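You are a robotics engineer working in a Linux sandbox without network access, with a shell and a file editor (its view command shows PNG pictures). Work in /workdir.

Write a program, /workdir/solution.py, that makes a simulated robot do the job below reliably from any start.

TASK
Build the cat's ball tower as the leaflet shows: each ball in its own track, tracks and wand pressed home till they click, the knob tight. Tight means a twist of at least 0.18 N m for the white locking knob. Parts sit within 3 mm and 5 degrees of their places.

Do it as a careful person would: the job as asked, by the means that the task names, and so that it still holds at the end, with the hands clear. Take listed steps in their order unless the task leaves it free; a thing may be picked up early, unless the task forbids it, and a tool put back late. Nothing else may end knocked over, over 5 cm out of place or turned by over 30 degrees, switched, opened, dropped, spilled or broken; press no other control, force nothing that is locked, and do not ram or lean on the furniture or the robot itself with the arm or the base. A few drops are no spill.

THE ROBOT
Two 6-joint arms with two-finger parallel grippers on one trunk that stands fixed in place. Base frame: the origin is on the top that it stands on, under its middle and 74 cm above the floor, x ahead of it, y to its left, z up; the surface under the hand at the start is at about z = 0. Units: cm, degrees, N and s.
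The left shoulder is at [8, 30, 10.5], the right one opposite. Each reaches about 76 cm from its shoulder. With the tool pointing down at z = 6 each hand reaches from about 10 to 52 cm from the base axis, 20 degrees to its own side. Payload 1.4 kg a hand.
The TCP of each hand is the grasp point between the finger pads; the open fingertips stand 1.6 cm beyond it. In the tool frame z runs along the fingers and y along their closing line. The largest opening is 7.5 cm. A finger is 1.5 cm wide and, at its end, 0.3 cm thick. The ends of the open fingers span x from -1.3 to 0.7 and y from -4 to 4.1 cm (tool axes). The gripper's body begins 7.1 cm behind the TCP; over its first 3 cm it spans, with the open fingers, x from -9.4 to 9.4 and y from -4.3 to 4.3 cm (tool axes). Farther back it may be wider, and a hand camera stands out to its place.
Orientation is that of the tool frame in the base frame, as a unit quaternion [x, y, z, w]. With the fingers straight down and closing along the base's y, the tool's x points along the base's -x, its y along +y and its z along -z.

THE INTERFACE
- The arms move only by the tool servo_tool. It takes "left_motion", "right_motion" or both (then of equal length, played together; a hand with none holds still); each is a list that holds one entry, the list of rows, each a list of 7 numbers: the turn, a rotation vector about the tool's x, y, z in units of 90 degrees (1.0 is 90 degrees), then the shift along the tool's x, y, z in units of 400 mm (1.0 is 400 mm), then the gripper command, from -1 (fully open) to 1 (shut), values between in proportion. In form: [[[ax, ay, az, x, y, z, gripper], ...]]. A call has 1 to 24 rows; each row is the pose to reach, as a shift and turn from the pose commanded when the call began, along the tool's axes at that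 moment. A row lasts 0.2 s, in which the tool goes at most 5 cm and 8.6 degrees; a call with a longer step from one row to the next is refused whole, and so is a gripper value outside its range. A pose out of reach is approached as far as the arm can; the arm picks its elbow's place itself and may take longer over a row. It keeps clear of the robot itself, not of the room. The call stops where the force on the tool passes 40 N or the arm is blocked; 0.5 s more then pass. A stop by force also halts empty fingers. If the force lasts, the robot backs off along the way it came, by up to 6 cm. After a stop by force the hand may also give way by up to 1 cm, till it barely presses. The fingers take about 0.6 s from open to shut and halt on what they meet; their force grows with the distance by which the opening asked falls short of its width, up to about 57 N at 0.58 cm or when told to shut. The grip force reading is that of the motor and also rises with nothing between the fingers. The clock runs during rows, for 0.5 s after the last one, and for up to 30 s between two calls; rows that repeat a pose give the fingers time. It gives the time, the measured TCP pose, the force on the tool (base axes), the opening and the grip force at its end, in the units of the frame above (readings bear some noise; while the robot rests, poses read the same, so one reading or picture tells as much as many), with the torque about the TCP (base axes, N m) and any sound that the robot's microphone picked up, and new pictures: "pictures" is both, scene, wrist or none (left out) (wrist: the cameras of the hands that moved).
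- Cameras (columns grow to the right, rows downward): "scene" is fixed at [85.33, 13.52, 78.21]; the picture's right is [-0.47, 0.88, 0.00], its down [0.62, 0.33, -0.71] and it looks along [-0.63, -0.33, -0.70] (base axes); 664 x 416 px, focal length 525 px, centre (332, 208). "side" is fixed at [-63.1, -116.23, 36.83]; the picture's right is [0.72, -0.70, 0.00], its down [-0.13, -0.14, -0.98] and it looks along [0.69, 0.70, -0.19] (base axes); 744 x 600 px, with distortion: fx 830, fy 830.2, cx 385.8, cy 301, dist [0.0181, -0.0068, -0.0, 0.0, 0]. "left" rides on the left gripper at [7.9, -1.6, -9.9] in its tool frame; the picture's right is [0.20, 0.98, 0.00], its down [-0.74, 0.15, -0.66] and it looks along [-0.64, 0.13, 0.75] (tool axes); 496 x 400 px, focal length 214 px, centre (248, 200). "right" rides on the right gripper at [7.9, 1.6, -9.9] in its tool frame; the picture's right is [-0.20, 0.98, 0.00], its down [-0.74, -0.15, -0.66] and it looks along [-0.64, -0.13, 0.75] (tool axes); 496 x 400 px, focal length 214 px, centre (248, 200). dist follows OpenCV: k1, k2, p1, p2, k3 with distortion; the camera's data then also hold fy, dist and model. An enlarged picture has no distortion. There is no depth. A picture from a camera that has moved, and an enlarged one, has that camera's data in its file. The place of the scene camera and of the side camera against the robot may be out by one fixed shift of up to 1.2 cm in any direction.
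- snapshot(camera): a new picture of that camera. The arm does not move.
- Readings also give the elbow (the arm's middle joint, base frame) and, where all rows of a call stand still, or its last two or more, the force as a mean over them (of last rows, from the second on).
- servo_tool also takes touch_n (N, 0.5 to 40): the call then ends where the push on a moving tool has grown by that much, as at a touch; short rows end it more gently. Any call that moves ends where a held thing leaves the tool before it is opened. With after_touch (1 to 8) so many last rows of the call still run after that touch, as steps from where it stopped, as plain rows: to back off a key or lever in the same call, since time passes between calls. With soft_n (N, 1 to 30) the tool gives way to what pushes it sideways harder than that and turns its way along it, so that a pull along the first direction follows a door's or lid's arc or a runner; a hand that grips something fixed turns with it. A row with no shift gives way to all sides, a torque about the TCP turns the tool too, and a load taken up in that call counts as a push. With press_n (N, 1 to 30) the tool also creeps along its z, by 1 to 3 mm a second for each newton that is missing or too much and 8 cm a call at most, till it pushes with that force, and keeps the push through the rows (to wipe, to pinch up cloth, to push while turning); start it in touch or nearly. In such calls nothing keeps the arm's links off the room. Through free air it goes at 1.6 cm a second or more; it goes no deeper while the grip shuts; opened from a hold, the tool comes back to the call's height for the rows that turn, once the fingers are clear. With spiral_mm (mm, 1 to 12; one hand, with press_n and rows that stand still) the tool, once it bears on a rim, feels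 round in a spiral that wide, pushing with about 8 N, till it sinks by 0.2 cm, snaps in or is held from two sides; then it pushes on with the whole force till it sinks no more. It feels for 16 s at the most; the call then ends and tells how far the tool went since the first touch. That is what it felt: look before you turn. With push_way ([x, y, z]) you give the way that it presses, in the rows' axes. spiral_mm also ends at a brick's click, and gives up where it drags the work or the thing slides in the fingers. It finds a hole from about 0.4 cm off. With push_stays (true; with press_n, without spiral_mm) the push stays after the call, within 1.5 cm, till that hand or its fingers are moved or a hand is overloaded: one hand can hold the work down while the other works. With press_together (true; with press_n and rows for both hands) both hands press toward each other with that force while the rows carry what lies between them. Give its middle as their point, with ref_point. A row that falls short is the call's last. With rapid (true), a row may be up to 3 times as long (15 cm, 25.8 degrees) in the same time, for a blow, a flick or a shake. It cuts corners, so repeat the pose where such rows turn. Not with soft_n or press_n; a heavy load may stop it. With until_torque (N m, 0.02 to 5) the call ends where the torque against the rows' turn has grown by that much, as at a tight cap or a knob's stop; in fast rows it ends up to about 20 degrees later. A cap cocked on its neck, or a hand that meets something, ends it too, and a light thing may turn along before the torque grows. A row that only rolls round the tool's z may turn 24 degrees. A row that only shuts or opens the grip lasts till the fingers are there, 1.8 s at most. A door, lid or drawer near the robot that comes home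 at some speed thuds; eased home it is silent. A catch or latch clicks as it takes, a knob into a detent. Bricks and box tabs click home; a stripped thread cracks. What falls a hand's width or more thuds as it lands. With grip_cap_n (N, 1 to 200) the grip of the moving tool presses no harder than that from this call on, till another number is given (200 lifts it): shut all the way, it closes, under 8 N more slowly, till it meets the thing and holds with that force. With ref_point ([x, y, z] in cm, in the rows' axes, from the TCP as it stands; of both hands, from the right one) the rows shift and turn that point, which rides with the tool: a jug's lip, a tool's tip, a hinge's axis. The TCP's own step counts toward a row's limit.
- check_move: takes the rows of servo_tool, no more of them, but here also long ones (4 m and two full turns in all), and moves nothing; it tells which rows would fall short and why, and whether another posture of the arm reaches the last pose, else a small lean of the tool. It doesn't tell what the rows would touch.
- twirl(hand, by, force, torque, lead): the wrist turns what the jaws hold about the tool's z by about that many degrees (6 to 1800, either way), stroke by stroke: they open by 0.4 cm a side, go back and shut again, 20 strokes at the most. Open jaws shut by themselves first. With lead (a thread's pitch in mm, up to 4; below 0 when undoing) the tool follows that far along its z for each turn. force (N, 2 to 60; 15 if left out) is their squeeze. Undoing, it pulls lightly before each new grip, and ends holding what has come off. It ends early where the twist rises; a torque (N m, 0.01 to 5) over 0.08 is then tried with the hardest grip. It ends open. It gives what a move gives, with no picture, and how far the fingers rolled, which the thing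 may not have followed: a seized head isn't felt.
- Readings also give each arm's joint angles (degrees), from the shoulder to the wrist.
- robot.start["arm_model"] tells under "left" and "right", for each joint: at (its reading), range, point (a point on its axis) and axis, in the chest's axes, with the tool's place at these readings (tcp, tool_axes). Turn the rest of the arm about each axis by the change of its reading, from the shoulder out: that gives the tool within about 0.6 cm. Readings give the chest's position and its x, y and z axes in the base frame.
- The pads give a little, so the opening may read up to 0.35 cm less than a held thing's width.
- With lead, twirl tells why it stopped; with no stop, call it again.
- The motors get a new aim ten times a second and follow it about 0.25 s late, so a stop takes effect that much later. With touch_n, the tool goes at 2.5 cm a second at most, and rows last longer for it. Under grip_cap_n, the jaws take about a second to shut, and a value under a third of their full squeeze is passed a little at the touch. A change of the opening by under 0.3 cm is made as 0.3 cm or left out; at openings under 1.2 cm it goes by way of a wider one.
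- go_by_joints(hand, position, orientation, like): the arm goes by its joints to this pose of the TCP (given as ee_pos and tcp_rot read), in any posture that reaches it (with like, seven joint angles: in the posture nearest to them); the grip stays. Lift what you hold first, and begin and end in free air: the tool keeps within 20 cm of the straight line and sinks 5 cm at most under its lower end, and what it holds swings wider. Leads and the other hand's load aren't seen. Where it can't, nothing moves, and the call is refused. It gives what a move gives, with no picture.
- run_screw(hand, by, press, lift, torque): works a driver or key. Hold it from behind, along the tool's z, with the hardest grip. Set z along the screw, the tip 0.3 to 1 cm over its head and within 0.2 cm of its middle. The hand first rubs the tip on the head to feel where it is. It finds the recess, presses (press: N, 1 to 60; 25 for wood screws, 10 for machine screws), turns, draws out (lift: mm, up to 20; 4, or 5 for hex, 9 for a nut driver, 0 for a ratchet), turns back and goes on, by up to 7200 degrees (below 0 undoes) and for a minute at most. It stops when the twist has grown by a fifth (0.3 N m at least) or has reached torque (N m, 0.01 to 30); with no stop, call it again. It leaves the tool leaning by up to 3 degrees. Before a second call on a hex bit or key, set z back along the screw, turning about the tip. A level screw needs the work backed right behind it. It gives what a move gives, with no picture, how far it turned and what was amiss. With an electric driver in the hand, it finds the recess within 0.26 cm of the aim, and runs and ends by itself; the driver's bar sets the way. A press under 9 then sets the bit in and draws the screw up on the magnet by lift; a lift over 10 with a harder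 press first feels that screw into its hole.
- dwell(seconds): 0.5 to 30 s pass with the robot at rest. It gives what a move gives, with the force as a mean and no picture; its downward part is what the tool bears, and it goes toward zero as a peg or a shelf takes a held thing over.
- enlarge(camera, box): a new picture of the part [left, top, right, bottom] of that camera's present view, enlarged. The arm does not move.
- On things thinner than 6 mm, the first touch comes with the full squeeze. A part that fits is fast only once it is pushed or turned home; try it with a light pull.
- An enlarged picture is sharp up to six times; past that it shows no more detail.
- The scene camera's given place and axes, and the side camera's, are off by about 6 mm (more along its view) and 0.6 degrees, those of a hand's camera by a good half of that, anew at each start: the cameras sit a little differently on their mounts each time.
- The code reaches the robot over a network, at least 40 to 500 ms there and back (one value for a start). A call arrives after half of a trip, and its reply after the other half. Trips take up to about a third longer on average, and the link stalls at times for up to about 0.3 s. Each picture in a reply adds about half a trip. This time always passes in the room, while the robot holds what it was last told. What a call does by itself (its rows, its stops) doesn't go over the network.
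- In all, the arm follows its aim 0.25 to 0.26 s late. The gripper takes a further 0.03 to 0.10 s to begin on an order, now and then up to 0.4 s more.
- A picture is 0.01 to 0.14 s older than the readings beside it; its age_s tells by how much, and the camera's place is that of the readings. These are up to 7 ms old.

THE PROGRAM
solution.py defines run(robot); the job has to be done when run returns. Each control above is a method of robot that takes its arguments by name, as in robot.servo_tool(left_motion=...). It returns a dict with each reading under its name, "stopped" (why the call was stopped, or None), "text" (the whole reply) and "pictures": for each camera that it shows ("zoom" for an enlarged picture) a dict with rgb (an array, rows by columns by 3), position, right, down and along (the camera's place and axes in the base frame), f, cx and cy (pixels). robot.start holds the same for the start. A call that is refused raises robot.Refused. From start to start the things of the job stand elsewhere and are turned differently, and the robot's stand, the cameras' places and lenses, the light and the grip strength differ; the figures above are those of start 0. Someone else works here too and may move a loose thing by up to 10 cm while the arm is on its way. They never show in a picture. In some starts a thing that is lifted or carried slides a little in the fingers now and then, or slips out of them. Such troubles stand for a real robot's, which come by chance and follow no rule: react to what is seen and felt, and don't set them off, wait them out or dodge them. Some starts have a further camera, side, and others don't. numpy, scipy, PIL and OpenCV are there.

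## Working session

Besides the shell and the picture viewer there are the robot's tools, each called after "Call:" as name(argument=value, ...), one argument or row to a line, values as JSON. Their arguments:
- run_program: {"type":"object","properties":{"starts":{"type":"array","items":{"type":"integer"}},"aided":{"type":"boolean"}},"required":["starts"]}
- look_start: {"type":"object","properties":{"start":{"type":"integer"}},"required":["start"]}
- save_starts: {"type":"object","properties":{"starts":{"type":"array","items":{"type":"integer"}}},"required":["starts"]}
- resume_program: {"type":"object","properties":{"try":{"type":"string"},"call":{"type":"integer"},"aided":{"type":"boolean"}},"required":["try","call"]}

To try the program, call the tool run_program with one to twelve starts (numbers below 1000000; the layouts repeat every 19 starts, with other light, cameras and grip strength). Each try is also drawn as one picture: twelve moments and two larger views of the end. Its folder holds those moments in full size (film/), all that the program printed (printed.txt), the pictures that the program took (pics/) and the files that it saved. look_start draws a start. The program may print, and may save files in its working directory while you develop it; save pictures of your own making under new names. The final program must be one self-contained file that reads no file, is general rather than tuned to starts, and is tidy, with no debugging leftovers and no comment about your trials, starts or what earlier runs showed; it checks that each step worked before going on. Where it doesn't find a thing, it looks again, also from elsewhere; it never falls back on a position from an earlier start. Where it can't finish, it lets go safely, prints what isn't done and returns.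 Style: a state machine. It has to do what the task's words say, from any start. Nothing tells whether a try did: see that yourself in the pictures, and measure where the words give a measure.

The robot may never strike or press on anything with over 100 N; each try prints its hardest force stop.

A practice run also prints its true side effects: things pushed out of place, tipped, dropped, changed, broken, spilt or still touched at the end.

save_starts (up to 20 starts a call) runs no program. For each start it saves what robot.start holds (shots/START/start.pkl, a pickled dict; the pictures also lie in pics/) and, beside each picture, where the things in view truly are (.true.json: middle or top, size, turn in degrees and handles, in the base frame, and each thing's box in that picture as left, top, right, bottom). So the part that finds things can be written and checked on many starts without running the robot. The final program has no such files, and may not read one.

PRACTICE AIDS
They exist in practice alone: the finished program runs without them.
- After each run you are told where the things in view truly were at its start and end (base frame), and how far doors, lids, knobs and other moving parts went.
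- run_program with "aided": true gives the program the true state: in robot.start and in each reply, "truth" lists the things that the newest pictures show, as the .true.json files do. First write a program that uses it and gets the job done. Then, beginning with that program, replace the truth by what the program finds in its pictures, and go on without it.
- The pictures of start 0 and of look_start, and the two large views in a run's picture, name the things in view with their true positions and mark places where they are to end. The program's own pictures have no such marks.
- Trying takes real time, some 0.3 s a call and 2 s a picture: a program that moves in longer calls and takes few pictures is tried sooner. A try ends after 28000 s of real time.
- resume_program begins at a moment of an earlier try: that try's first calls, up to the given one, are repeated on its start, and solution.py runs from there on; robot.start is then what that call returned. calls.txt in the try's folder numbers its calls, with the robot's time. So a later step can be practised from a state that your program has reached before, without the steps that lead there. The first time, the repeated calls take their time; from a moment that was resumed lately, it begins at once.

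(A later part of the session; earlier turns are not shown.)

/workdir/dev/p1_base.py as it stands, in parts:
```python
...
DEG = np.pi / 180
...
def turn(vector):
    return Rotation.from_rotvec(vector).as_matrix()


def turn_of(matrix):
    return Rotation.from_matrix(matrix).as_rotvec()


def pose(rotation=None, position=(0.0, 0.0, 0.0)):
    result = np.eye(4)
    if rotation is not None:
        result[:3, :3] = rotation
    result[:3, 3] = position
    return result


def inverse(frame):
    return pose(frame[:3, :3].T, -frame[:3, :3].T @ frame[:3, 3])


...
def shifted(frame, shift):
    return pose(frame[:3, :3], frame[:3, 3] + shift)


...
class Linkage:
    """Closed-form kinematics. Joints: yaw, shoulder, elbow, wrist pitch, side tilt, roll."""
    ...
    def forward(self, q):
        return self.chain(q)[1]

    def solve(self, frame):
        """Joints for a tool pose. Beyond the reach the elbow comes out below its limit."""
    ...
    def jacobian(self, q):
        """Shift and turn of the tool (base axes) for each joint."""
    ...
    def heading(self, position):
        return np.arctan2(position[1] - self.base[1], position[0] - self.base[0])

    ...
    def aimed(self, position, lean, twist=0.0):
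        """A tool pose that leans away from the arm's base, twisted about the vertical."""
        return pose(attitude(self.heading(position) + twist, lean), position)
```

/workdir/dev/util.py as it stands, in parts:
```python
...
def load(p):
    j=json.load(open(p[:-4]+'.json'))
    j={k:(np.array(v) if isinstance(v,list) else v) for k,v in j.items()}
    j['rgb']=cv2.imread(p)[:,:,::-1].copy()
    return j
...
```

```bash
cd /workdir; cat dev/lib0.py; cat dev/util.py; cat dev/fit0.py
```

```text
import numpy as np, pickle
from scipy.spatial.transform import Rotation as Rot
np.set_printoptions(precision=2,suppress=True,linewidth=160)
def T_(R,p):
    T=np.eye(4);T[:3,:3]=R;T[:3,3]=p;return T
def inv(T):
    return T_(T[:3,:3].T,-T[:3,:3].T@T[:3,3])
def rv(v): return Rot.from_rotvec(v).as_matrix()
def logR(R): return Rot.from_matrix(R).as_rotvec()
DOWN=np.diag([-1.,1,-1])
def toolR(az,tilt=0,roll=0,side=0):
    d=np.radians
    return rv([0,0,d(az)])@rv([0,-d(tilt),0])@rv([d(side),0,0])@DOWN@rv([0,0,d(roll)])
class Kin:
    def __init__(s,start,hand):
        m=start['arm_model'][hand]; s.idx=[0,1,3,4,5,6]
        s.at=np.array(m['at'])[s.idx]; s.rng=np.array(m['range'])[s.idx]
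        c=np.array(start['chest position'])
        s.pt=np.array(m['point'])[s.idx]+c; s.ax=np.array(m['axis'])[s.idx]
        s.ax/=np.linalg.norm(s.ax,axis=1)[:,None]
        R=np.array(m['tool_axes']).T; u,_,vt=np.linalg.svd(R)
        s.T0=T_(u@vt,np.array(m['tcp'])+c); s.base=s.pt[0,:2]
    def fk(s,q,jac=False):
        T=np.eye(4);P=[];A=[]
        for i in range(6):
            P.append(T[:3,:3]@s.pt[i]+T[:3,3]);A.append(T[:3,:3]@s.ax[i])
            R=rv(s.ax[i]*np.radians(q[i]-s.at[i])); T=T@T_(R,s.pt[i]-R@s.pt[i])
        T=T@s.T0
        if jac:
            A=np.array(A);P=np.array(P)
            return T,np.vstack([np.cross(A,T[:3,3]-P).T,A.T])
        return T
    def az(s,p): return np.degrees(np.arctan2(p[1]-s.base[1],p[0]-s.base[0]))
    def pose(s,p,tilt=0,roll=0,side=0): return T_(toolR(s.az(p),tilt,roll,side),p)
class Bot:
    def __init__(s,robot):
        s.r=robot; s.last=robot.start; s.log=[]; s.grip={'left':-1,'right':-1}; s.n=0
        s.kin={h:Kin(robot.start,h) for h in('left','right')} if 'arm_model' in robot.start else None
        s.cmd={h:s.pose(h) for h in('left','right')}
    def call(s,name,tag='',**k):
        r=getattr(s.r,name)(**k); s.n+=1
        if 'left_ee_pos' in r or 'right_ee_pos' in r: s.last={**s.last,**r}
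        s.log.append(dict(n=s.n,name=name,tag=tag,args=k,rep={a:b for a,b in r.items() if a!='pictures'},state={a:b for a,b in s.last.items() if a not in('pictures','text','truth')},cmd={h:s.cmd[h].copy() for h in s.cmd}))
        return r
    def save(s): pickle.dump(s.log,open('log.pkl','wb'))
    def pose(s,h): return T_(Rot.from_quat(s.last[h+'_tcp_rot']).as_matrix(),s.last[h+'_ee_pos'])
    def q(s,h): return np.array(s.last[h+'_joint angles'])[[0,1,3,4,5,6]]
    def rows(s,h,Ts,T0,grip=None):
        if grip is not None: s.grip[h]=grip
        out=[]
        for T in Ts:
            D=inv(T0)@T; out.append([float(v) for v in np.r_[logR(D[:3,:3])/(np.pi/2),D[:3,3]/40,s.grip[h]]])
        return out
    def path(s,h,A,B,step=3,astep=6,nmin=1):
        b=s.kin[h].base
        def cyl(T):
            d=T[:2,3]-b; a=np.arctan2(d[1],d[0]); return np.hypot(*d),a,T[2,3],rv([0,0,-a])@T[:3,:3]
        r0,a0,z0,R0=cyl(A);r1,a1,z1,R1=cyl(B); w=logR(R0.T@R1)
        L=np.sqrt((r1-r0)**2+(max(r0,r1)*(a1-a0))**2+(z1-z0)**2)
        n=int(max(nmin,np.ceil(L/step),np.ceil(np.degrees(np.linalg.norm(w)+abs(a1-a0))/astep)))
        out=[]
        for t in np.arange(1,n+1)/n:
            r,a,z=r0+t*(r1-r0),a0+t*(a1-a0),z0+t*(z1-z0)
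            out.append(T_(rv([0,0,a])@R0@rv(w*t),[b[0]+r*np.cos(a),b[1]+r*np.sin(a),z]))
        return out
    def go(s,h,B,step=3,grip=None,hold=0,tag='',meas=True,nmin=1,**k):
        A=s.pose(h) if meas else s.cmd[h]
        Ts=s.path(h,A,B,step,nmin=nmin)+[B]*hold
        while Ts:
            part,Ts=Ts[:24],Ts[24:]
            C=s.cmd[h]@np.linalg.inv(A)@part[-1]; s.cmd[h]=T_(rv(logR(C[:3,:3])),C[:3,3])
            r=s.call('servo_tool',tag,**{h+'_motion':[s.rows(h,part,A,grip)]},**(k if not Ts else {a:b for a,b in k.items() if a!='pictures'}))
            A=part[-1]
            if r['stopped']: print('STOP',r['stopped']); break
        return r
    def show(s,h,tag='',B=None):
        P=s.pose(h); C=s.cmd[h]
        print(s.n,tag,'t',s.last['clock'],'p',P[:3,3],'q',s.q(h),'meas-cmd',P[:3,3]-C[:3,3],np.degrees(logR(P[:3,:3]@C[:3,:3].T)),'F',s.last[h+'_ft_force'],'M',s.last[h+'_moment'],'gap',s.last[h+'_finger_gap'],s.last[h+'_grasp_force'])
def project(p,X):
    c=(np.asarray(X,float)-p['position'])@np.array([p['right'],p['down'],p['along']]).T
    return np.stack([p['f']*c[...,0]/c[...,2]+p['cx'],p['f']*c[...,1]/c[...,2]+p['cy']],-1)
def boxof(p,c,r,h,m=1.15):
    a=np.linspace(0,6.28,24)
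    X=np.vstack([np.c_[c[0]+r*m*np.cos(a),c[1]+r*m*np.sin(a),0*a],[[c[0],c[1],h*m+1]]])
    u=project(p,X); H,W=p['rgb'].shape[:2]
    lo=np.clip(u.min(0),0,[W-20,H-20]);hi=np.clip(u.max(0),lo+19,[W-1,H-1])
    return [int(lo[0]),int(lo[1]),int(hi[0]),int(hi[1])]
import json,cv2,numpy as np,pickle
def load(p):
    j=json.load(open(p[:-4]+'.json'))
    j={k:(np.array(v) if isinstance(v,list) else v) for k,v in j.items()}
    j['rgb']=cv2.imread(p)[:,:,::-1].copy()
    return j
def camR(p):
    R=np.array([p['right'],p['down'],p['along']],float).T
    u,_,vt=np.linalg.svd(R); return u@vt
def proj(p,X,R=None,t=None):
    R=camR(p) if R is None else R; t=p['position'] if t is None else t
    c=(np.asarray(X,float)-t)@R
    return np.stack([p['f']*c[...,0]/c[...,2]+p['cx'],p['f']*c[...,1]/c[...,2]+p['cy']],-1)
from util import *
from lib0 import rv,logR,T_,inv
from scipy.optimize import least_squares
def track(R,Hr,w,hf,Rp,hp,Rh,Hh,Rg,Ht,c,cg):
    return [(R,0),(R,Hr-c),(R-c,Hr),(R-w+c,Hr),(R-w,Hr-c),(R-w,hf),(Rp,hf),(Rp,hp-c),(Rp-c,hp),(Rh,hp),(Rh,Hh-c),(Rh-c,Hh),(Rg,Hh),(Rg,Ht-cg),(Rg-cg,Ht)]
def cover(R,h0,Rh,h1,H,c,Ri):
    return [(R,0),(R,h0),(Rh,h1),(Rh,H-c),(Rh-c,H),(Ri,H)]
def knob(R,H,c,Ri):
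    return [(R,0),(R,H-c),(R-c,H),(Ri,H)]
def model(prof,C,step=.35):
    prof=np.array(prof); idx=[];ang=[]
    for i,(r,z) in enumerate(prof):
        n=int(np.clip(2*np.pi*r/step,24,90)); idx+= [i]*n; ang+=list((np.arange(n)+.37*i)*2*np.pi/n)
    idx=np.array(idx);ang=np.array(ang)
    X=pts(prof,idx,ang)
    rr=prof[::-1,0]+np.arange(len(prof))*1e-6; zz=prof[::-1,1]
    d=C-X; d/=np.linalg.norm(d,axis=1)[:,None]
    s=np.geomspace(.04,18,50)
    Y=X[:,None]+d[:,None]*s[None,:,None]
    ry=np.hypot(Y[...,0],Y[...,1])
    top=np.minimum(np.interp(ry+.005,rr,zz,right=-9),np.interp(ry-.005,rr,zz,right=-9))
    vis=~(Y[...,2]<top-.005).any(1)
    return idx[vis],ang[vis]
def pts(prof,idx,ang):
    p=np.asarray(prof)[idx]; return np.c_[p[:,0]*np.cos(ang),p[:,0]*np.sin(ang),p[:,1]]
def P(p,T,X):
    c=X@T[:3,:3].T+T[:3,3]
    return np.c_[p['f']*c[:,0]/c[:,2]+p['cx'],p['f']*c[:,1]/c[:,2]+p['cy']]
def pert(T,x): return T_(T[:3,:3]@rv([x[3],x[4],0]),T[:3,3]+x[:3])
def search(im,u,n,w):
    s=np.arange(-w,w+.01,.5)
    g=(u[:,None]+n[:,None]*s[None,:,None]-OFF).astype(np.float32)
    v=cv2.remap(im,g[...,0],g[...,1],cv2.INTER_CUBIC,borderMode=cv2.BORDER_REPLICATE)
    m=np.linalg.norm(v[:,2:]-v[:,:-2],axis=2); s=s[1:-1]
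    pk=(m[:,1:-1]>=m[:,:-2])&(m[:,1:-1]>m[:,2:])
    sc=pk*np.sqrt(np.minimum(m[:,1:-1],40))*np.exp(-.5*(s[1:-1]/(w*.45))**2)
    k=sc.argmax(1)+1; i=np.arange(len(u))
    a,b,c=m[i,k-1],m[i,k],m[i,k+1]
    d=s[k]+.25*(a-c)/np.minimum(a-2*b+c,-1e-6)
    ok=(sc.max(1)>0)&(b>3)&(u[:,0]>3)&(u[:,1]>3)&(u[:,0]<im.shape[1]-3)&(u[:,1]<im.shape[0]-3)
    return np.clip(d,-w,w),ok*np.minimum(b/15,1)
OFF=0.5
def match(p,prof,T,w,im):
    idx,ang=model(prof,inv(T)[:3,3])
    u=P(p,T,pts(prof,idx,ang)); t=P(p,T,pts(prof,idx,ang+.01))-u; t/=np.linalg.norm(t,axis=1)[:,None]
    n=np.c_[t[:,1],-t[:,0]]
    d,wt=search(im,u,n,w); k=wt>0
    return idx[k],ang[k],(u+n*d[:,None])[k],n[k],wt[k]
def fit(p,prof,T,ws=(16,12,8,6,4,3,3)):
    for w in ws:
        im=cv2.GaussianBlur(p['rgb'].astype(np.float32),(0,0),max(.6,w/7))
        for it in range(2):
            idx,ang,q,n,wt=match(p,prof,T,w,im); X=pts(prof,idx,ang)
            f=lambda x:((P(p,pert(T,x),X)-q)*n).sum(1)*wt
            r=least_squares(f,np.zeros(5),loss='cauchy',f_scale=w/6,x_scale=[1,1,1,.1,.1]); T=pert(T,r.x)
    return T,np.median(abs(r.fun/wt)),len(wt)
HUE={'purple':(125,150),'teal':(80,98),'blue':(103,122),'orange':(4,18)}
def coarse(p,prof,T,col):
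    hsv=cv2.cvtColor(cv2.GaussianBlur(p['rgb'],(0,0),1),cv2.COLOR_RGB2HSV)
    m=((hsv[...,0]>=HUE[col][0])&(hsv[...,0]<=HUE[col][1])&(hsv[...,1]>55)&(hsv[...,2]>25)).astype(np.uint8)
    m=cv2.morphologyEx(m,cv2.MORPH_OPEN,np.ones((3,3)))
    cs,_=cv2.findContours(m,cv2.RETR_EXTERNAL,cv2.CHAIN_APPROX_NONE)
    c=max(cs,key=cv2.contourArea)[:,0].astype(float)
    c=c[(c[:,0]>2)&(c[:,1]>2)&(c[:,0]<m.shape[1]-3)&(c[:,1]<m.shape[0]-3)][::4]+.5
    prof=np.array(prof); idx=np.repeat(np.arange(len(prof)),60); ang=np.tile(np.arange(60)*np.pi/30,len(prof)); X=pts(prof,idx,ang)
    a=np.arange(90)*np.pi/45; N=np.c_[np.cos(a),np.sin(a)]
    def f(x):
        hh=(P(p,pert(T,np.r_[x,0,0]),X)@N.T).max(0)
        return (c@N.T-hh).max(1)
    x=np.zeros(3)
    for s in(30,6,2): x=least_squares(f,x,loss='cauchy',f_scale=s).x
    return pert(T,np.r_[x,0,0])
def gridfit(p,prof,T,col):
    im=cv2.GaussianBlur(p['rgb'].astype(np.float32),(0,0),1.)
    T=coarse(p,prof,T,col); best=None
    for a,b in[(0,0),(.06,0),(-.06,0),(0,.06),(0,-.06)]:
        T1=coarse(p,prof,pert(T,[0,0,0,a,b]),col)
        T1,_,_=fit(p,prof,T1,(10,7,5,3))
        idx,ang,q,n,wt=match(p,prof,T1,3,im)
        sc=(wt*np.exp(-.5*(((P(p,T1,pts(prof,idx,ang))-q)*n).sum(1)/.7)**2)).sum()
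        if best is None or sc>best[0]: best=(sc,T1)
    return best[1]
def draw(p,prof,T,s=2):
    im=cv2.resize(p['rgb'],None,fx=s,fy=s,interpolation=cv2.INTER_CUBIC)
    idx,ang=model(prof,inv(T)[:3,3],.5)
    for q in P(p,T,pts(prof,idx,ang)):
        x,y=((q-OFF+.5)*s).astype(int)
        if 0<=x<im.shape[1] and 0<=y<im.shape[0]: im[y,x]=(255,255,0)
    return im
```

```bash
cd /workdir; cat dev/cal.py; cat dev/ba2.py; cat dev/e3.py; cat shots/0/pics/000_scene.true.json | head -c 4000
```

```text
from util import *
from lib0 import *
V=pickle.load(open('views2.pkl','rb'))
K=Kin(pickle.load(open('../shots/18/start.pkl','rb')),'right')
def skew(v): return np.array([[0,-v[2],v[1]],[v[2],0,-v[0]],[-v[1],v[0],0]])
for run in('004_start18','004_start37'):
  for mode in(0,1):
    A=[];b=[];tags=[]
    for col in V:
        for v in V[col]:
            if v['run']!=run: continue
            st=v['l']['state']; q=np.array(st['right_joint angles'])[[0,1,3,4,5,6]]
            T,J=K.fk(q,True); Rc=camR(v['p']); C=v['p']['position']
            X=C+Rc@v['T'][:3,3]; a=Rc@v['T'][:3,2]
            # twist about tcp -> shift of X and of axis
            M=np.zeros((5,6)); M[:3,:3]=np.eye(3); M[:3,3:]=-skew(X-T[:3,3]); M[3:,3:]=-skew(a)[:2]*180/np.pi
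            Rt=T[:3,:3]; mount=np.zeros((6,6)); mount[:3,:3]=Rt; mount[3:,3:]=Rt*np.pi/180; mount[:3,3:]=-skew(T[:3,3]-C)@Rt*np.pi/180
            cols=[J*np.pi/180,mount]
            if mode:
                g=-J[2]+ (J[3:].T@np.cross(-Rt[:,2]*15,[0,0,-1])) # torque of a unit weight at the hand
                cols.append(J[:,1:5]*g[1:5]/25*np.pi/180)
            A.append(M@np.hstack(cols)); b.append(np.r_[v['O'][:3,3]-X,-np.degrees(a[:2])]); tags.append((col,v['l']['n']))
            if mode==0 and len(b)==1: print('fk-read',T[:3,3]-st['right_ee_pos'])
    A=np.array(A);b=np.array(b); n=A.shape[2]
    w=np.ones(b.shape)*[20,20,20,10,10]; pri=np.r_[[1]*6,[.3]*3,[.35]*3,[1]*4][:n]
    ww=w.copy()
    for it in range(6):
        x=np.linalg.lstsq(np.vstack([(A*ww[...,None]).reshape(-1,n),np.diag(1/pri)]),np.r_[(b*ww).ravel(),np.zeros(n)],rcond=None)[0]
        r=b-A@x; ww=w/np.sqrt(1+((r*w)**2).mean(1,keepdims=True)/2)
    print(run,'dq',x[:6],'mount',x[6:12],'g',x[12:],'med',np.median(abs(r),0))
    if mode:
        for t,e in zip(tags,r): print('   ',t,e)
exec(open('ba1.py').read().split("G={")[0])
def track2(*g):
    p=track(*g); p[0]=(p[0][0],.1); return p
G={'purple':(track2,[8.85,1.9,.35,.7,5.1,1.7,2.1,4.9,1.29,5.9,.12,.2],0),
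'teal':(track2,[7.65,1.6,.35,.4,3.9,1.4,2.1,4.6,1.29,5.6,.12,.2],.4),
'orange':(track2,[6.45,1.6,.35,.4,2.7,1.4,2.1,4.6,.5,7.4,.12,.1],.4),
'blue':(cover,[5.2,.3,1.8,.8,1.8,.1,.625],.4)}
old=pickle.load(open('views.pkl','rb'))
for col in G:
    pr=G[col][0](*G[col][1])
    for v in old[col]:
        p=load(v['f']); PRIM[0]=1; T=gridfit(p,pr,v['T'],col); PRIM[0]=0; v['T'],e,n=fit(p,pr,T,(3,2.5))
        Rc=camR(v['p']); print(col,v['run'],v['l'] and v['l']['n'],'dpos',Rc@(v['T'][:3,3]-v['T0'][:3,3]),'axis',np.degrees(Rc@v['T'][:3,2])[:2],round(e,2),n)
pickle.dump(old,open('views2.pkl','wb'))
def run(robot):
    b=Bot(robot)
    for h in('left','right'):
        K=b.kin[h]; s=1 if h=='left' else -1
        b.go(h,K.pose(np.array([36,30.*s,14]),5))
        b.go(h,K.pose(np.array([24,20.*s,16]),5))
        b.call('enlarge',camera=h,box=[150,120,350,280])
    for g in(-1,.1,1):
        b.go('right',b.pose('right'),grip=g,hold=5); b.show('right')
        b.call('enlarge',camera='right',box=[150,120,350,280])
    K=b.kin['left']
    b.go('left',T_(toolR(-90,45),[24,8,16]));b.show('left')
    for roll in(0,45,-45,-90):
        b.go('right',T_(toolR(0,0,roll),[24,-14,15]),grip=.6);b.show('right')
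        p=b.call('snapshot',camera='left')['pictures']['left']
        u=project(p,b.pose('right')[:3,3]+[0,0,4]); b.call('enlarge',camera='left',box=[int(u[0]-70),int(u[1]-56),int(u[0]+70),int(u[1]+56)])
        for cam in('scene','side'):
            p=robot.start['pictures'][cam]
            u=project(p,b.pose('right')[:3,3]+[0,0,6]); s=p['f']*15/np.linalg.norm(p['position']-b.pose('right')[:3,3])
            try: b.call('enlarge',camera=cam,box=[int(u[0]-s),int(u[1]-s*.8),int(u[0]+s),int(u[1]+s*.8)])
            except Exception as e: print(e)
    b.save()
{"time_s": 0.0, "things": [{"name": "purple track foot", "centre": [24.6, -23.1, 3.0], "size": [17.7, 17.7, 5.9], "yaw": -157.0, "tilt": 0, "foot_top_z": [0.0, 5.9], "box": [270, 206, 360, 276]}, {"name": "yellow track ball", "centre": [17.0, -51.0, 2.2], "size": [3.5, 3.5, 3.5], "yaw": -90.0, "tilt": 0, "foot_top_z": [0.4, 3.9], "box": [215, 163, 231, 179]}, {"name": "pink track ball", "centre": [17.0, -59.0, 2.2], "size": [3.5, 3.5, 3.5], "yaw": -90.0, "tilt": 0, "foot_top_z": [0.4, 3.9], "box": [187, 153, 203, 168]}, {"name": "green track ball", "centre": [17.0, -43.0, 2.2], "size": [3.5, 3.5, 3.5], "yaw": -90.0, "tilt": 0, "foot_top_z": [0.4, 3.9], "box": [245, 174, 261, 190]}, {"name": "blue track cover", "centre": [32.3, 11.0, 1.3], "size": [10.4, 10.4, 1.8], "yaw": -104.0, "tilt": 0, "foot_top_z": [0.4, 2.2], "box": [438, 314, 500, 368]}, {"name": "teal track", "centre": [17.6, 4.8, 3.2], "size": [15.3, 15.3, 5.6], "yaw": -104.0, "tilt": 0, "foot_top_z": [0.4, 6.0], "box": [420, 233, 504, 300]}, {"name": "orange track", "centre": [30.5, -46.0, 4.1], "size": [12.9, 12.9, 7.4], "yaw": -90.0, "tilt": 0, "foot_top_z": [0.4, 7.8], "box": [172, 194, 236, 244]}, {"name": "white locking knob", "centre": [26.0, -59.0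, 1.7], "size": [3.4, 3.4, 2.5], "yaw": -90.0, "tilt": 0, "foot_top_z": [0.4, 2.9], "box": [160, 176, 178, 194]}, {"name": "red teaser wand", "centre": [35.5, -59.5, 5.2], "size": [2.4, 2.4, 9.0], "yaw": -90.0, "tilt": 0, "foot_top_z": [0.7, 9.7], "box": [122, 181, 141, 213]}, {"name": "purple t-shirt", "centre": [54.2, 28.8, 4.4], "corners": [[60.5, 36.3, 6.1], [45.2, 35.9, 0.3], [47.7, 14.0, 0.7], [62.6, 18.7, 0.2]], "top_z": 14.4, "own_corners": [[44.8, 28.0, 0.3], [55.2, 30.6, 0.2], [46.1, 15.9, 1.2], [47.3, 34.7, 0.1]], "lies_open": 0.12, "neck": [65.2, 25.6, 0.5]}, {"name": "grey ball tray", "centre": [26.5, -51.0, 0.9], "size": [26.0, 28.5, 1.7], "yaw": -90.0, "tilt": 0, "foot_top_z": [0.0, 1.7], "box": [106, 148, 282, 269]}, {"name": "white track tray", "centre": [23.3, 7.0, 0.6], "size": [26.0, 28.5, 1.2], "yaw": -104.0, "tilt": 0, "foot_top_z": [0.0, 1.2], "box": [361, 218, 563, 391]}, {"name": "mainboard", "centre": [17.0, 28.4, -25.5], "size": [17.0, 17.0, 3.4], "yaw": -90.0, "tilt": 0, "foot_top_z": [-27.2, -23.8]}, {"name": "black mainboard tray", "centre": [20.0, 30.4, -27.8], "size": [26.0, 28.5, 1.3], "yaw": -90.0, "tilt": 0, "foot_top_z": [-28.5, -27.2]}]}
```

View /workdir/start0/pics/000_scene.png

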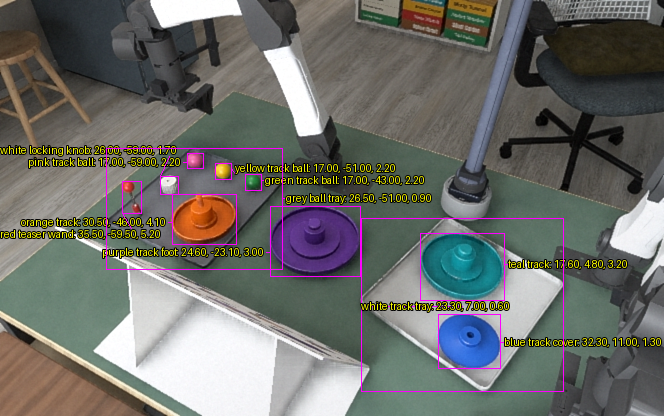

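```bash
cd /workdir/dev; cat fr.py; cat > lag.py <<'E'
from p1_base import *
import pickle
np.set_printoptions(precision=2,suppress=True,linewidth=200)
st=pickle.load(open('../shots/18/start.pkl','rb'))
L=Linkage(st['arm_model']['right'],np.array(st['chest position']))
for run in('003_start18','004_start18','004_start37'):
    log=pickle.load(open(f'../runs/{run}/log.pkl','rb'))
    E=[];T=[]
    for l in log:
        if l['name'] not in('servo_tool','dwell'): continue
        s=l['state']; P=pose(Rotation.from_quat(s['right_tcp_rot']).as_matrix(),s['right_ee_pos'])
        q=L.solve(P); c=L.solve(l['cmd']['right']); J=L.jacobian(q)
        tau=J.T@np.r_[np.array(s['right_ft_force'])/100,s['right_moment']]
        E.append(np.degrees(c-q));T.append(tau)
        if run=='003_start18': print(l['n'],l['name'],l['tag'],E[-1],tau)
    E=np.array(E);T=np.array(T)
    for j in range(6):
        k=np.polyfit(T[:,j],E[:,j],1); print(run,j,k,'kp',-1/np.radians(k[0]),'res',np.std(E[:,j]-np.polyval(k,T[:,j])),'std',E[:,j].std())
print(log[5]['rep']['text'])
E
python lag.py
```

```text
from lib0 import *
K=Kin(pickle.load(open('../shots/18/start.pkl','rb')),'right')
def ik(T,q):
    q=q.copy()
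    for i in range(20):
        F,J=K.fk(q,True); q+=np.degrees(np.linalg.solve(J,np.r_[T[:3,3]-F[:3,3],logR(T[:3,:3]@F[:3,:3].T)]))
    return q
for run in('004_start18','004_start37'):
    L=pickle.load(open(f'../runs/{run}/log.pkl','rb')); qp=None
    for l in L:
        if l['name']!='servo_tool' or l['n']>90: continue
        st=l['state']; q=np.array(st['right_joint angles'])[[0,1,3,4,5,6]]
        qc=ik(l['cmd']['right'],q); _,J=K.fk(q,True)
        tau=J.T@np.r_[np.array(st['right_ft_force'])/100,st['right_moment']]
        if qp is not None and (run=='004_start18' or l['n']<30): print(l['n'],'dq',(q-qp).round(0),'cmd-q',qc-q,'tau',tau)
        qp=q
L=pickle.load(open(f'../runs/004_start18/log.pkl','rb'));pv=None
for l in L:
    for t in l['rep'].get('truth',[]):
        if 'foot' in t['name'] and t['centre']!=pv: pv=t['centre'];print(l['n'],l['state']['clock'],l['state']['right_ee_pos'],pv)Traceback (most recent call last):
  File "/workdir/dev/lag.py", line 7, in <module>
    log=pickle.load(open(f'../runs/{run}/log.pkl','rb'))
                    ~~~~^^^^^^^^^^^^^^^^^^^^^^^^^^^^^^^
FileNotFoundError: [Errno 2] No such file or directory: '../runs/003_start18/log.pkl'
```

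```bash
cd /workdir/dev; ls ../runs/*/; sed -i "s/for run in('003_start18',/for run in(/; s/if run=='003_start18'/if run=='004_start18'/" lag.py; python lag.py
```

```text
../runs/002_start18/:
calls.txt
film
film.png
pics
printed.txt
solution.py

../runs/003_start18/:
calls.txt
film
film.png
pics
printed.txt
solution.py

../runs/004_start18/:
calls.txt
film
film.png
log.pkl
pics
printed.txt
solution.py

../runs/004_start37/:
calls.txt
film
film.png
log.pkl
pics
printed.txt
solution.py

../runs/005_start7/:
calls.txt
film
film.png
log.pkl
pics
printed.txt
solution.py
1 servo_tool  [-0.49 -0.59 -1.14 -0.59 -0.52  1.94] [ 0.29  1.03  1.19  0.45  0.2  -0.04]
2 servo_tool  [ 0.43 -0.86  0.93  0.71 -0.57  0.75] [-0.32 -0.51 -1.92 -1.23 -0.27 -0.17]
3 servo_tool  [ 0.1   0.62 -0.92  0.52 -0.66  0.43] [ 0.09  0.45  1.9   1.05 -0.02 -0.14]
6 servo_tool  [ 0.11  0.84  0.36 -1.79 -0.67  0.33] [ 0.16 -0.39 -0.42  0.21  0.15 -0.07]
9 servo_tool  [-0.47 -0.98 -1.28  1.06 -0.68  1.87] [ 0.24  0.45  0.64 -0.14  0.07 -0.04]
12 servo_tool  [ 0.92 -1.29  0.89  0.62 -0.74 -1.78] [-0.2  -0.38 -1.81 -1.18 -0.25 -0.09]
15 servo_tool  [-0.59 -0.99  0.97 -0.92 -0.87  1.48] [ 0.23 -0.19 -1.5  -1.05  0.22 -0.05]
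18 servo_tool  [-0.52 -0.51  1.11 -2.56 -0.64  0.47] [ 0.37 -0.44 -1.17 -0.44  0.3   0.03]
21 servo_tool  [ 0.47  0.74 -1.55  1.74 -1.18  0.84] [-0.56  0.59  1.89  0.97 -0.06 -0.11]
24 servo_tool  [-0.56 -1.31  1.13  0.82  1.82 -1.34] [-0.06 -0.44 -2.11 -1.31  0.19  0.1 ]
27 servo_tool  [ 0.3  -0.73  0.66  0.33 -1.35  1.  ] [-0.01 -0.35 -1.91 -1.14 -0.03 -0.15]
30 servo_tool  [-1.76  4.58 -7.41  3.75 -0.66  0.52] [ 0.35  0.52  1.98  1.02  0.29 -0.  ]
33 servo_tool  [-1.71  3.13 -4.85  0.56 -0.62  0.42] [ 0.14 -0.31 -0.84 -0.25  0.11 -0.06]
36 servo_tool  [-1.87  3.62 -5.47  2.64 -0.5   0.39] [ 0.49 -0.46 -0.5   0.14  0.39  0.06]
39 servo_tool  [-0.62  2.14 -3.97  1.58 -0.62  0.53] [-0.5  -0.54 -1.7  -0.8  -0.37 -0.19]
42 servo_tool  [-2.93  3.67 -7.21  2.96 -0.4  -1.22] [ 0.09  1.    2.55  1.76  0.05 -0.1 ]
45 servo_tool  [-2.88  3.13 -6.7   3.49 -0.48 -1.1 ] [-0.31  0.93  2.38  1.61 -0.15 -0.08]
48 servo_tool  [-3.42  1.29 -3.4   0.1   0.53 -1.56] [-0.5  -0.66 -1.6  -0.84 -0.27 -0.18]
51 servo_tool  [-3.07  3.37 -6.95  7.25  0.35 -1.19] [ 0.09  0.63  1.77  1.27  0.05 -0.03]
52 servo_tool  [-2.98  4.78 -8.78  2.61  0.46 -1.42] [0.39 1.32 2.79 2.18 0.23 0.08]
55 servo_tool  [-3.    4.1  -8.23  3.88  0.48 -1.29] [-0.08  0.72  1.55  1.22 -0.    0.01]
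58 servo_tool  [-2.9   0.36 -3.33 -0.5   0.43 -1.51] [ 0.28 -0.76 -2.12 -1.26  0.16  0.08]
61 servo_tool  [-2.87  5.17 -9.62  9.88  0.42 -1.35] [0.4  0.91 2.27 1.79 0.12 0.06]
62 servo_tool  [-0.18  1.07 -5.05  4.29  0.29  0.76] [ 0.14 -0.69 -2.43 -1.84  0.09  0.11]
63 servo_tool  [ 0.08  0.61 -4.39  4.04  0.27  0.76] [ 0.05 -0.83 -2.46 -1.75  0.09  0.18]
66 servo_tool  [ 0.22  2.69 -5.46  4.07  0.31  0.96] [0.3  0.26 1.   0.73 0.17 0.15]
69 servo_tool  [ 0.73  1.06 -2.66 -0.15 -0.23  1.3 ] [ 0.72 -0.56 -1.43 -0.67  0.44  0.22]
72 servo_tool  [ 0.57  3.4  -6.62  6.14 -0.19  1.26] [-0.01  0.84  1.93  1.1  -0.    0.1 ]
73 servo_tool  [ 0.24  2.26 -5.64  4.15  0.06  1.12] [0.04 1.09 2.49 1.64 0.12 0.14]
76 servo_tool  [ 0.39  1.71 -3.19  2.2   0.13  1.17] [ 0.35 -0.8  -0.69  0.    0.16  0.1 ]
79 servo_tool  [ 0.96 -0.4  -1.85  0.15 -0.38  1.68] [ 0.3  -0.67 -1.69 -0.91  0.13  0.14]
84 servo_tool  [ 0.83  2.52 -5.7   7.64 -0.48  1.49] [0.07 0.66 1.85 1.33 0.1  0.09]
85 servo_tool  [ 2.77  1.44 -3.    2.72 -0.47  2.59] [-0.41 -0.56 -1.57 -0.73 -0.32 -0.02]
88 servo_tool  [ 2.2   1.74 -2.51  0.54 -0.53  2.8 ] [-0.2  -0.33 -0.55  0.11 -0.14 -0.01]
91 servo_tool  [  2.35 -27.15  10.39  -1.12  -0.58   2.83] [-0.02 -0.33 -1.03 -0.33  0.03 -0.  ]
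94 servo_tool  [  1.19 -24.58  11.76  -1.8   -0.36   2.46] [-0.17  0.48  1.13  0.4  -0.06 -0.1 ]
95 servo_tool  [ 22.63 -24.54  12.5   -3.08  -5.75  12.22] [-0.15 -0.23 -1.77 -1.16 -0.09  0.06]
004_start18 0 [-2.43  0.26] kp 23.620104536497053 res 4.026717834490994 std 4.089514934219364
004_start18 1 [ 1.8  -0.71] kp -31.764120351305564 res 7.493463693324338 std 7.58609786177717
004_start18 2 [-1.24 -2.39] kp 46.391497191606504 res 4.618979440138325 std 5.098390840797704
004_start18 3 [1.33 1.77] kp -43.21794068939684 res 2.433758026712657 std 2.8499789167861773
004_start18 4 [ 1.16 -0.45] kp -49.52989283122717 res 1.0457798154373827 std 1.0682455136521778
004_start18 5 [2.76 0.82] kp -20.793122854183917 res 2.2942263146935282 std 2.3132934761783783
004_start37 0 [-3.9   0.43] kp 14.68011203426381 res 4.1150252076618665 std 4.276919893427649
004_start37 1 [ 2.4  -0.56] kp -23.826618876679017 res 7.646447200348081 std 7.818217807504484
004_start37 2 [-1.22 -2.82] kp 46.89424713494965 res 4.931022292405647 std 5.460454296042714
004_start37 3 [1.24 2.04] kp -46.296699076030755 res 2.530894794748365 std 2.961872561072778
004_start37 4 [ 1.09 -0.54] kp -52.47853711909014 res 1.0090459440928916 std 1.0354159735458428
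004_start37 5 [4.56 1.1 ] kp -12.56923107577565 res 2.474188530161683 std 2.5208417982487688
clock: 11.7
left_ee_pos: [39.77, 29.41, 11.35]
left_tcp_rot: [-0.003, 1.0, -0.007, -0.005]
left_ft_force: [-0.3, 0.5, -0.1]
left_moment: [0.02, 0.01, -0.01]
left_finger_gap: 7.5
left_grasp_force: 0.0
left_joint angles: [0.5, 25.1, 0.0, 76.6, 78.9, 89.2, 0.9]
left_elbow: [19.2, 29.9, 34.39]
right_ee_pos: [26.42, -23.22, 10.81]
right_tcp_rot: [-0.163, 0.987, 0.004, -0.006]
right_ft_force: [1.1, -1.4, 2.2]
right_moment: [0.07, 0.12, 0.06]
right_finger_gap: 7.5
right_grasp_force: 0.2
right_joint angles: [18.1, -2.2, 0.0, 110.7, 72.0, 89.4, -0.6]
right_elbow: [7.0, -29.69, 36.91]
right joints allow a turn about the tool's z of: [120.0, -120.0]
chest position: [-0.0, -0.02, 10.48]
chest axes: [[1.0, 0.0, 0.0], [0.0, 1.0, 0.0], [0.0, 0.0, 1.0]]
```

```bash
cd /workdir/dev; cat > x1.py <<'E'

import pickle
np.set_printoptions(precision=2,suppress=True,linewidth=200)
def run(robot):
    st=robot.start; h='right'; L=Linkage(st['arm_model'][h],np.array(st['chest position']))
    S={'r':st,'lag':np.zeros(6)}; band=np.radians([0.4,0.7,0.9,0.8,0.6,0.45]); log=[]
    def P(): return pose(Rotation.from_quat(S['r'][h+'_tcp_rot']).as_matrix(),S['r'][h+'_ee_pos'])
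    def J(): return np.array(S['r'][h+'_joint angles'])[[0,1,3,4,5,6]]
    def go(B,step,hold,tag):
        q0=L.solve(P()); q1=L.solve(B); j0=J()
        n=int(max(2,np.ceil(np.linalg.norm(B[:3,3]-P()[:3,3])/step),np.ceil(np.linalg.norm(turn_of(P()[:3,:3].T@B[:3,:3]))/(step*1.5*DEG))))
        mv=abs(q1-q0)>.04*DEG; lag=np.where(mv,np.sign(q1-q0)*band,S['lag'])
        C0=L.forward(q0+S['lag']); cs=[q0+lag]+[q0+(q1-q0)*(k+1)/n+lag for k in range(n)]+[q1+lag]*hold
        rows=[]
        for c in cs:
            D=inverse(C0)@L.forward(c); rows.append([float(v) for v in np.r_[turn_of(D[:3,:3])/(np.pi/2),D[:3,3]/40,-1]])
        S['r']=robot.servo_tool(**{h+'_motion':[rows]}); qa=L.solve(P()); pa=P()[:3,3]-B[:3,3]; ja=J(); F=S['r'][h+'_ft_force']
        if 'reach' in S['r']['text'] or S['r']['stopped']: print(S['r']['text'])
        S['r']=robot.dwell(seconds=1.5); qb=L.solve(P())
        log.append(dict(tag=tag,q0=q0,q1=q1,qa=qa,qb=qb,lag0=S['lag'],lag=lag,pa=pa,pb=P()[:3,3]-B[:3,3],j0=j0,ja=ja,jb=J(),F=F)); S['lag']=lag
    rng=np.random.default_rng(0)
    p=P()[:3,3]; go(L.aimed(np.r_[p[:2],14.5],5*DEG),2,2,'up')
    a=L.heading(p)
    for t in (.5,1):
        b=a*(1-t); c=np.r_[L.base+27*np.array([np.cos(b),np.sin(b)]),14]; go(L.aimed(c,8*DEG),2.5,2,'far')
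    for k in range(14):
        B=pose(turn(rng.normal(size=3)*1.5*DEG),(0,0,0))@pose(L.aimed(c,8*DEG)[:3,:3]); B[:3,3]=c+rng.normal(size=3)*[1,1,.7]
        go(B,1,2,'big'); go(B,1,2,'again'); go(shifted(B,[0,0,-1]),.4,2,'down')
    pickle.dump(log,open('log.pkl','wb'))
E
cat p1_base.py x1.py > ../solution.py
```

```text
(no output)
```

Call:
run_program(
  starts=[18,4,9],
  aided=true,
)

```text
start 18: the program crashed; ended at 0 s after 1 calls; force stops 0; side effects: none; picture: runs/006_start18/film.png
truly, at the start (base frame, cm): purple track foot middle [29.8, -23.1, 3.0], turned 140.0 degrees; yellow track ball middle [19.9, -51.5, 2.2], turned -101.0 degrees; pink track ball middle [18.4, -59.4, 2.2], turned -101.0 degrees; green track ball middle [21.5, -43.7, 2.2], turned -101.0 degrees; blue track cover middle [35.5, 10.8, 1.3], turned -101.0 degrees; teal track middle [21.1, 3.9, 3.2], turned -101.0 degrees; orange track middle [34.1, -49.2, 4.1], turned -101.0 degrees; white locking knob middle [27.2, -61.1, 1.7], turned -101.0 degrees; red teaser wand middle [36.4, -63.5, 5.2], turned -101.0 degrees; purple t-shirt middle [59.2, 23.8, 4.4], its own corners (two of the hem, then the upper outer ends) [[49.8, 23.0, 0.3], [60.2, 25.6, 0.2], [51.1, 10.9, 1.2], [52.3, 29.7, 0.1]], the middle of its top edge [70.2, 20.6, 0.5], 12% lying open; grey ball tray middle [29.2, -53.4, 0.9], turned -101.0 degrees; white track tray middle [26.7, 6.4, 0.6], turned -101.0 degrees
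truly, at the end (base frame, cm): purple track foot middle [29.8, -23.1, 3.0], turned 140.0 degrees; yellow track ball middle [19.9, -51.5, 2.2], turned -101.0 degrees; pink track ball middle [18.4, -59.4, 2.2], turned -101.0 degrees; green track ball middle [21.5, -43.7, 2.2], turned -101.0 degrees; blue track cover middle [35.5, 10.8, 1.3], turned -101.0 degrees; teal track middle [21.1, 3.9, 3.2], turned -101.0 degrees; orange track middle [34.1, -49.2, 4.1], turned -101.0 degrees; white locking knob middle [27.2, -61.1, 1.7], turned -101.0 degrees; red teaser wand middle [36.4, -63.5, 5.2], turned -101.0 degrees; purple t-shirt middle [59.2, 23.8, 4.4], its own corners (two of the hem, then the upper outer ends) [[49.8, 23.0, 0.3], [60.2, 25.6, 0.2], [51.1, 10.9, 1.2], [52.3, 29.7, 0.1]], the middle of its top edge [70.2, 20.6, 0.5], 12% lying open; grey ball tray middle [29.2, -53.4, 0.9], turned -101.0 degrees; white track tray middle [26.7, 6.4, 0.6], turned -101.0 degrees
Traceback (most recent call last):
  File "solution.py", line 174, in run
    p=P()[:3,3]; go(L.aimed(np.r_[p[:2],14.5],5*DEG),2,2,'up')
                 ~~^^^^^^^^^^^^^^^^^^^^^^^^^^^^^^^^^^^^^^^^^^^
  File "solution.py", line 169, in go
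    S['r']=robot.servo_tool(**{h+'_motion':[rows]}); qa=L.solve(P()); pa=P()[:3,3]-B[:3,3]; ja=J(); F=S['r'][h+'_ft_force']
           ~~~~~~~~~~~~~~~~^^^^^^^^^^^^^^^^^^^^^^^^
Refused: the rows must be a list of 1 to 24 entries

start 4: the program crashed; ended at 0 s after 1 calls; force stops 0; side effects: none; picture: runs/006_start4/film.png
truly, at the start (base frame, cm): purple track foot middle [30.5, -5.6, 3.0], turned 89.0 degrees; yellow track ball middle [20.0, -32.7, 2.2], turned -97.0 degrees; pink track ball middle [19.0, -40.6, 2.2], turned -97.0 degrees; green track ball middle [20.9, -24.7, 2.2], turned -97.0 degrees; blue track cover middle [38.4, 29.4, 1.3], turned -94.0 degrees; teal track middle [24.9, 20.9, 3.2], turned -94.0 degrees; orange track middle [33.9, -29.2, 4.1], turned -97.0 degrees; white locking knob middle [28.0, -41.6, 1.7], turned -97.0 degrees; red teaser wand middle [37.4, -43.2, 5.2], turned -97.0 degrees; white track tray middle [30.1, 24.0, 0.6], turned -94.0 degrees; grey ball tray middle [29.4, -33.7, 0.9], turned -97.0 degrees; purple t-shirt middle [59.2, 43.8, 4.4], its own corners (two of the hem, then the upper outer ends) [[49.8, 43.0, 0.3], [60.2, 45.6, 0.2], [51.1, 30.9, 1.2], [52.3, 49.7, 0.1]], the middle of its top edge [70.2, 40.6, 0.5], 12% lying open; teal lever tray middle [55.0, 45.4, -13.9], turned -90.0 degrees; ball tower leaflet middle [57.6, -6.3, 13.3], turned -90.0 degrees
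truly, at the end (base frame, cm): purple track foot middle [30.5, -5.6, 3.0], turned 89.0 degrees; yellow track ball middle [20.0, -32.7, 2.2], turned -97.0 degrees; pink track ball middle [19.0, -40.6, 2.2], turned -97.0 degrees; green track ball middle [20.9, -24.7, 2.2], turned -97.0 degrees; blue track cover middle [38.4, 29.4, 1.3], turned -94.0 degrees; teal track middle [24.9, 20.9, 3.2], turned -94.0 degrees; orange track middle [33.9, -29.2, 4.1], turned -97.0 degrees; white locking knob middle [28.0, -41.6, 1.7], turned -97.0 degrees; red teaser wand middle [37.4, -43.2, 5.2], turned -97.0 degrees; white track tray middle [30.1, 24.0, 0.6], turned -94.0 degrees; grey ball tray middle [29.4, -33.7, 0.9], turned -97.0 degrees; purple t-shirt middle [59.2, 43.8, 4.4], its own corners (two of the hem, then the upper outer ends) [[49.8, 43.0, 0.3], [60.2, 45.6, 0.2], [51.1, 30.9, 1.2], [52.3, 49.7, 0.1]], the middle of its top edge [70.2, 40.6, 0.5], 12% lying open; teal lever tray middle [55.0, 45.4, -13.9], turned -90.0 degrees; ball tower leaflet middle [57.6, -6.3, 13.3], turned -90.0 degrees
Traceback (most recent call last):
  File "solution.py", line 174, in run
    p=P()[:3,3]; go(L.aimed(np.r_[p[:2],14.5],5*DEG),2,2,'up')
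                 ~~^^^^^^^^^^^^^^^^^^^^^^^^^^^^^^^^^^^^^^^^^^^
  File "solution.py", line 169, in go
    S['r']=robot.servo_tool(**{h+'_motion':[rows]}); qa=L.solve(P()); pa=P()[:3,3]-B[:3,3]; ja=J(); F=S['r'][h+'_ft_force']
           ~~~~~~~~~~~~~~~~^^^^^^^^^^^^^^^^^^^^^^^^
Refused: the rows must be a list of 1 to 24 entries

start 9: the program ran to its end; ended at 183 s after 90 calls; force stops 0; side effects: none; picture: runs/006_start9/film.png
truly, at the start (base frame, cm): purple track foot middle [24.4, 17.8, 3.0], turned 33.0 degrees; yellow track ball middle [18.7, -15.8, 2.2], turned -82.0 degrees; pink track ball middle [19.8, -23.8, 2.2], turned -82.0 degrees; green track ball middle [17.6, -7.9, 2.2], turned -82.0 degrees; blue track cover middle [38.8, 52.0, 1.3], turned -92.0 degrees; teal track middle [25.7, 43.1, 3.2], turned -92.0 degrees; orange track middle [31.3, -9.0, 4.1], turned -82.0 degrees; white locking knob middle [28.7, -22.5, 1.7], turned -82.0 degrees; red teaser wand middle [38.2, -21.7, 5.2], turned -82.0 degrees; ball tower leaflet middle [57.2, 15.7, 13.3], turned -91.0 degrees; white track tray middle [30.8, 46.3, 0.6], turned -92.0 degrees; grey ball tray middle [28.1, -14.5, 0.9], turned -82.0 degrees; purple t-shirt middle [59.2, 63.8, 4.4], its own corners (two of the hem, then the upper outer ends) [[49.8, 63.0, 0.3], [60.2, 65.6, 0.2], [51.1, 50.9, 1.2], [52.3, 69.7, 0.1]], the middle of its top edge [70.2, 60.6, 0.5], 12% lying open; test frame middle [25.0, 37.8, -26.7], turned -90.0 degrees; red memory module middle [19.5, 19.7, -26.4], turned -90.0 degrees; red memory module middle [19.5, 15.7, -26.4], turned -90.0 degrees
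truly, at the end (base frame, cm): purple track foot middle [24.4, 17.8, 3.0], turned 33.0 degrees; yellow track ball middle [18.7, -15.8, 2.2], turned -82.0 degrees; pink track ball middle [19.8, -23.8, 2.2], turned -82.0 degrees; green track ball middle [17.6, -7.9, 2.2], turned -82.0 degrees; blue track cover middle [38.8, 52.0, 1.3], turned -92.0 degrees; teal track middle [25.7, 43.1, 3.2], turned -92.0 degrees; orange track middle [31.3, -9.0, 4.1], turned -82.0 degrees; white locking knob middle [28.7, -22.5, 1.7], turned -82.0 degrees; red teaser wand middle [38.2, -21.7, 5.2], turned -82.0 degrees; grey ball tray middle [28.1, -14.5, 0.9], turned -82.0 degrees; ball tower leaflet middle [57.2, 15.7, 13.3], turned -91.0 degrees; white track tray middle [30.8, 46.3, 0.6], turned -92.0 degrees; purple t-shirt middle [59.2, 63.8, 4.4], its own corners (two of the hem, then the upper outer ends) [[49.8, 63.0, 0.3], [60.2, 65.6, 0.2], [51.1, 50.9, 1.2], [52.3, 69.7, 0.1]], the middle of its top edge [70.2, 60.6, 0.5], 12% lying open; test frame middle [25.0, 37.8, -26.7], turned -90.0 degrees; red memory module middle [19.5, 19.7, -26.4], turned -90.0 degrees; red memory module middle [19.5, 15.7, -26.4], turned -90.0 degrees
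```

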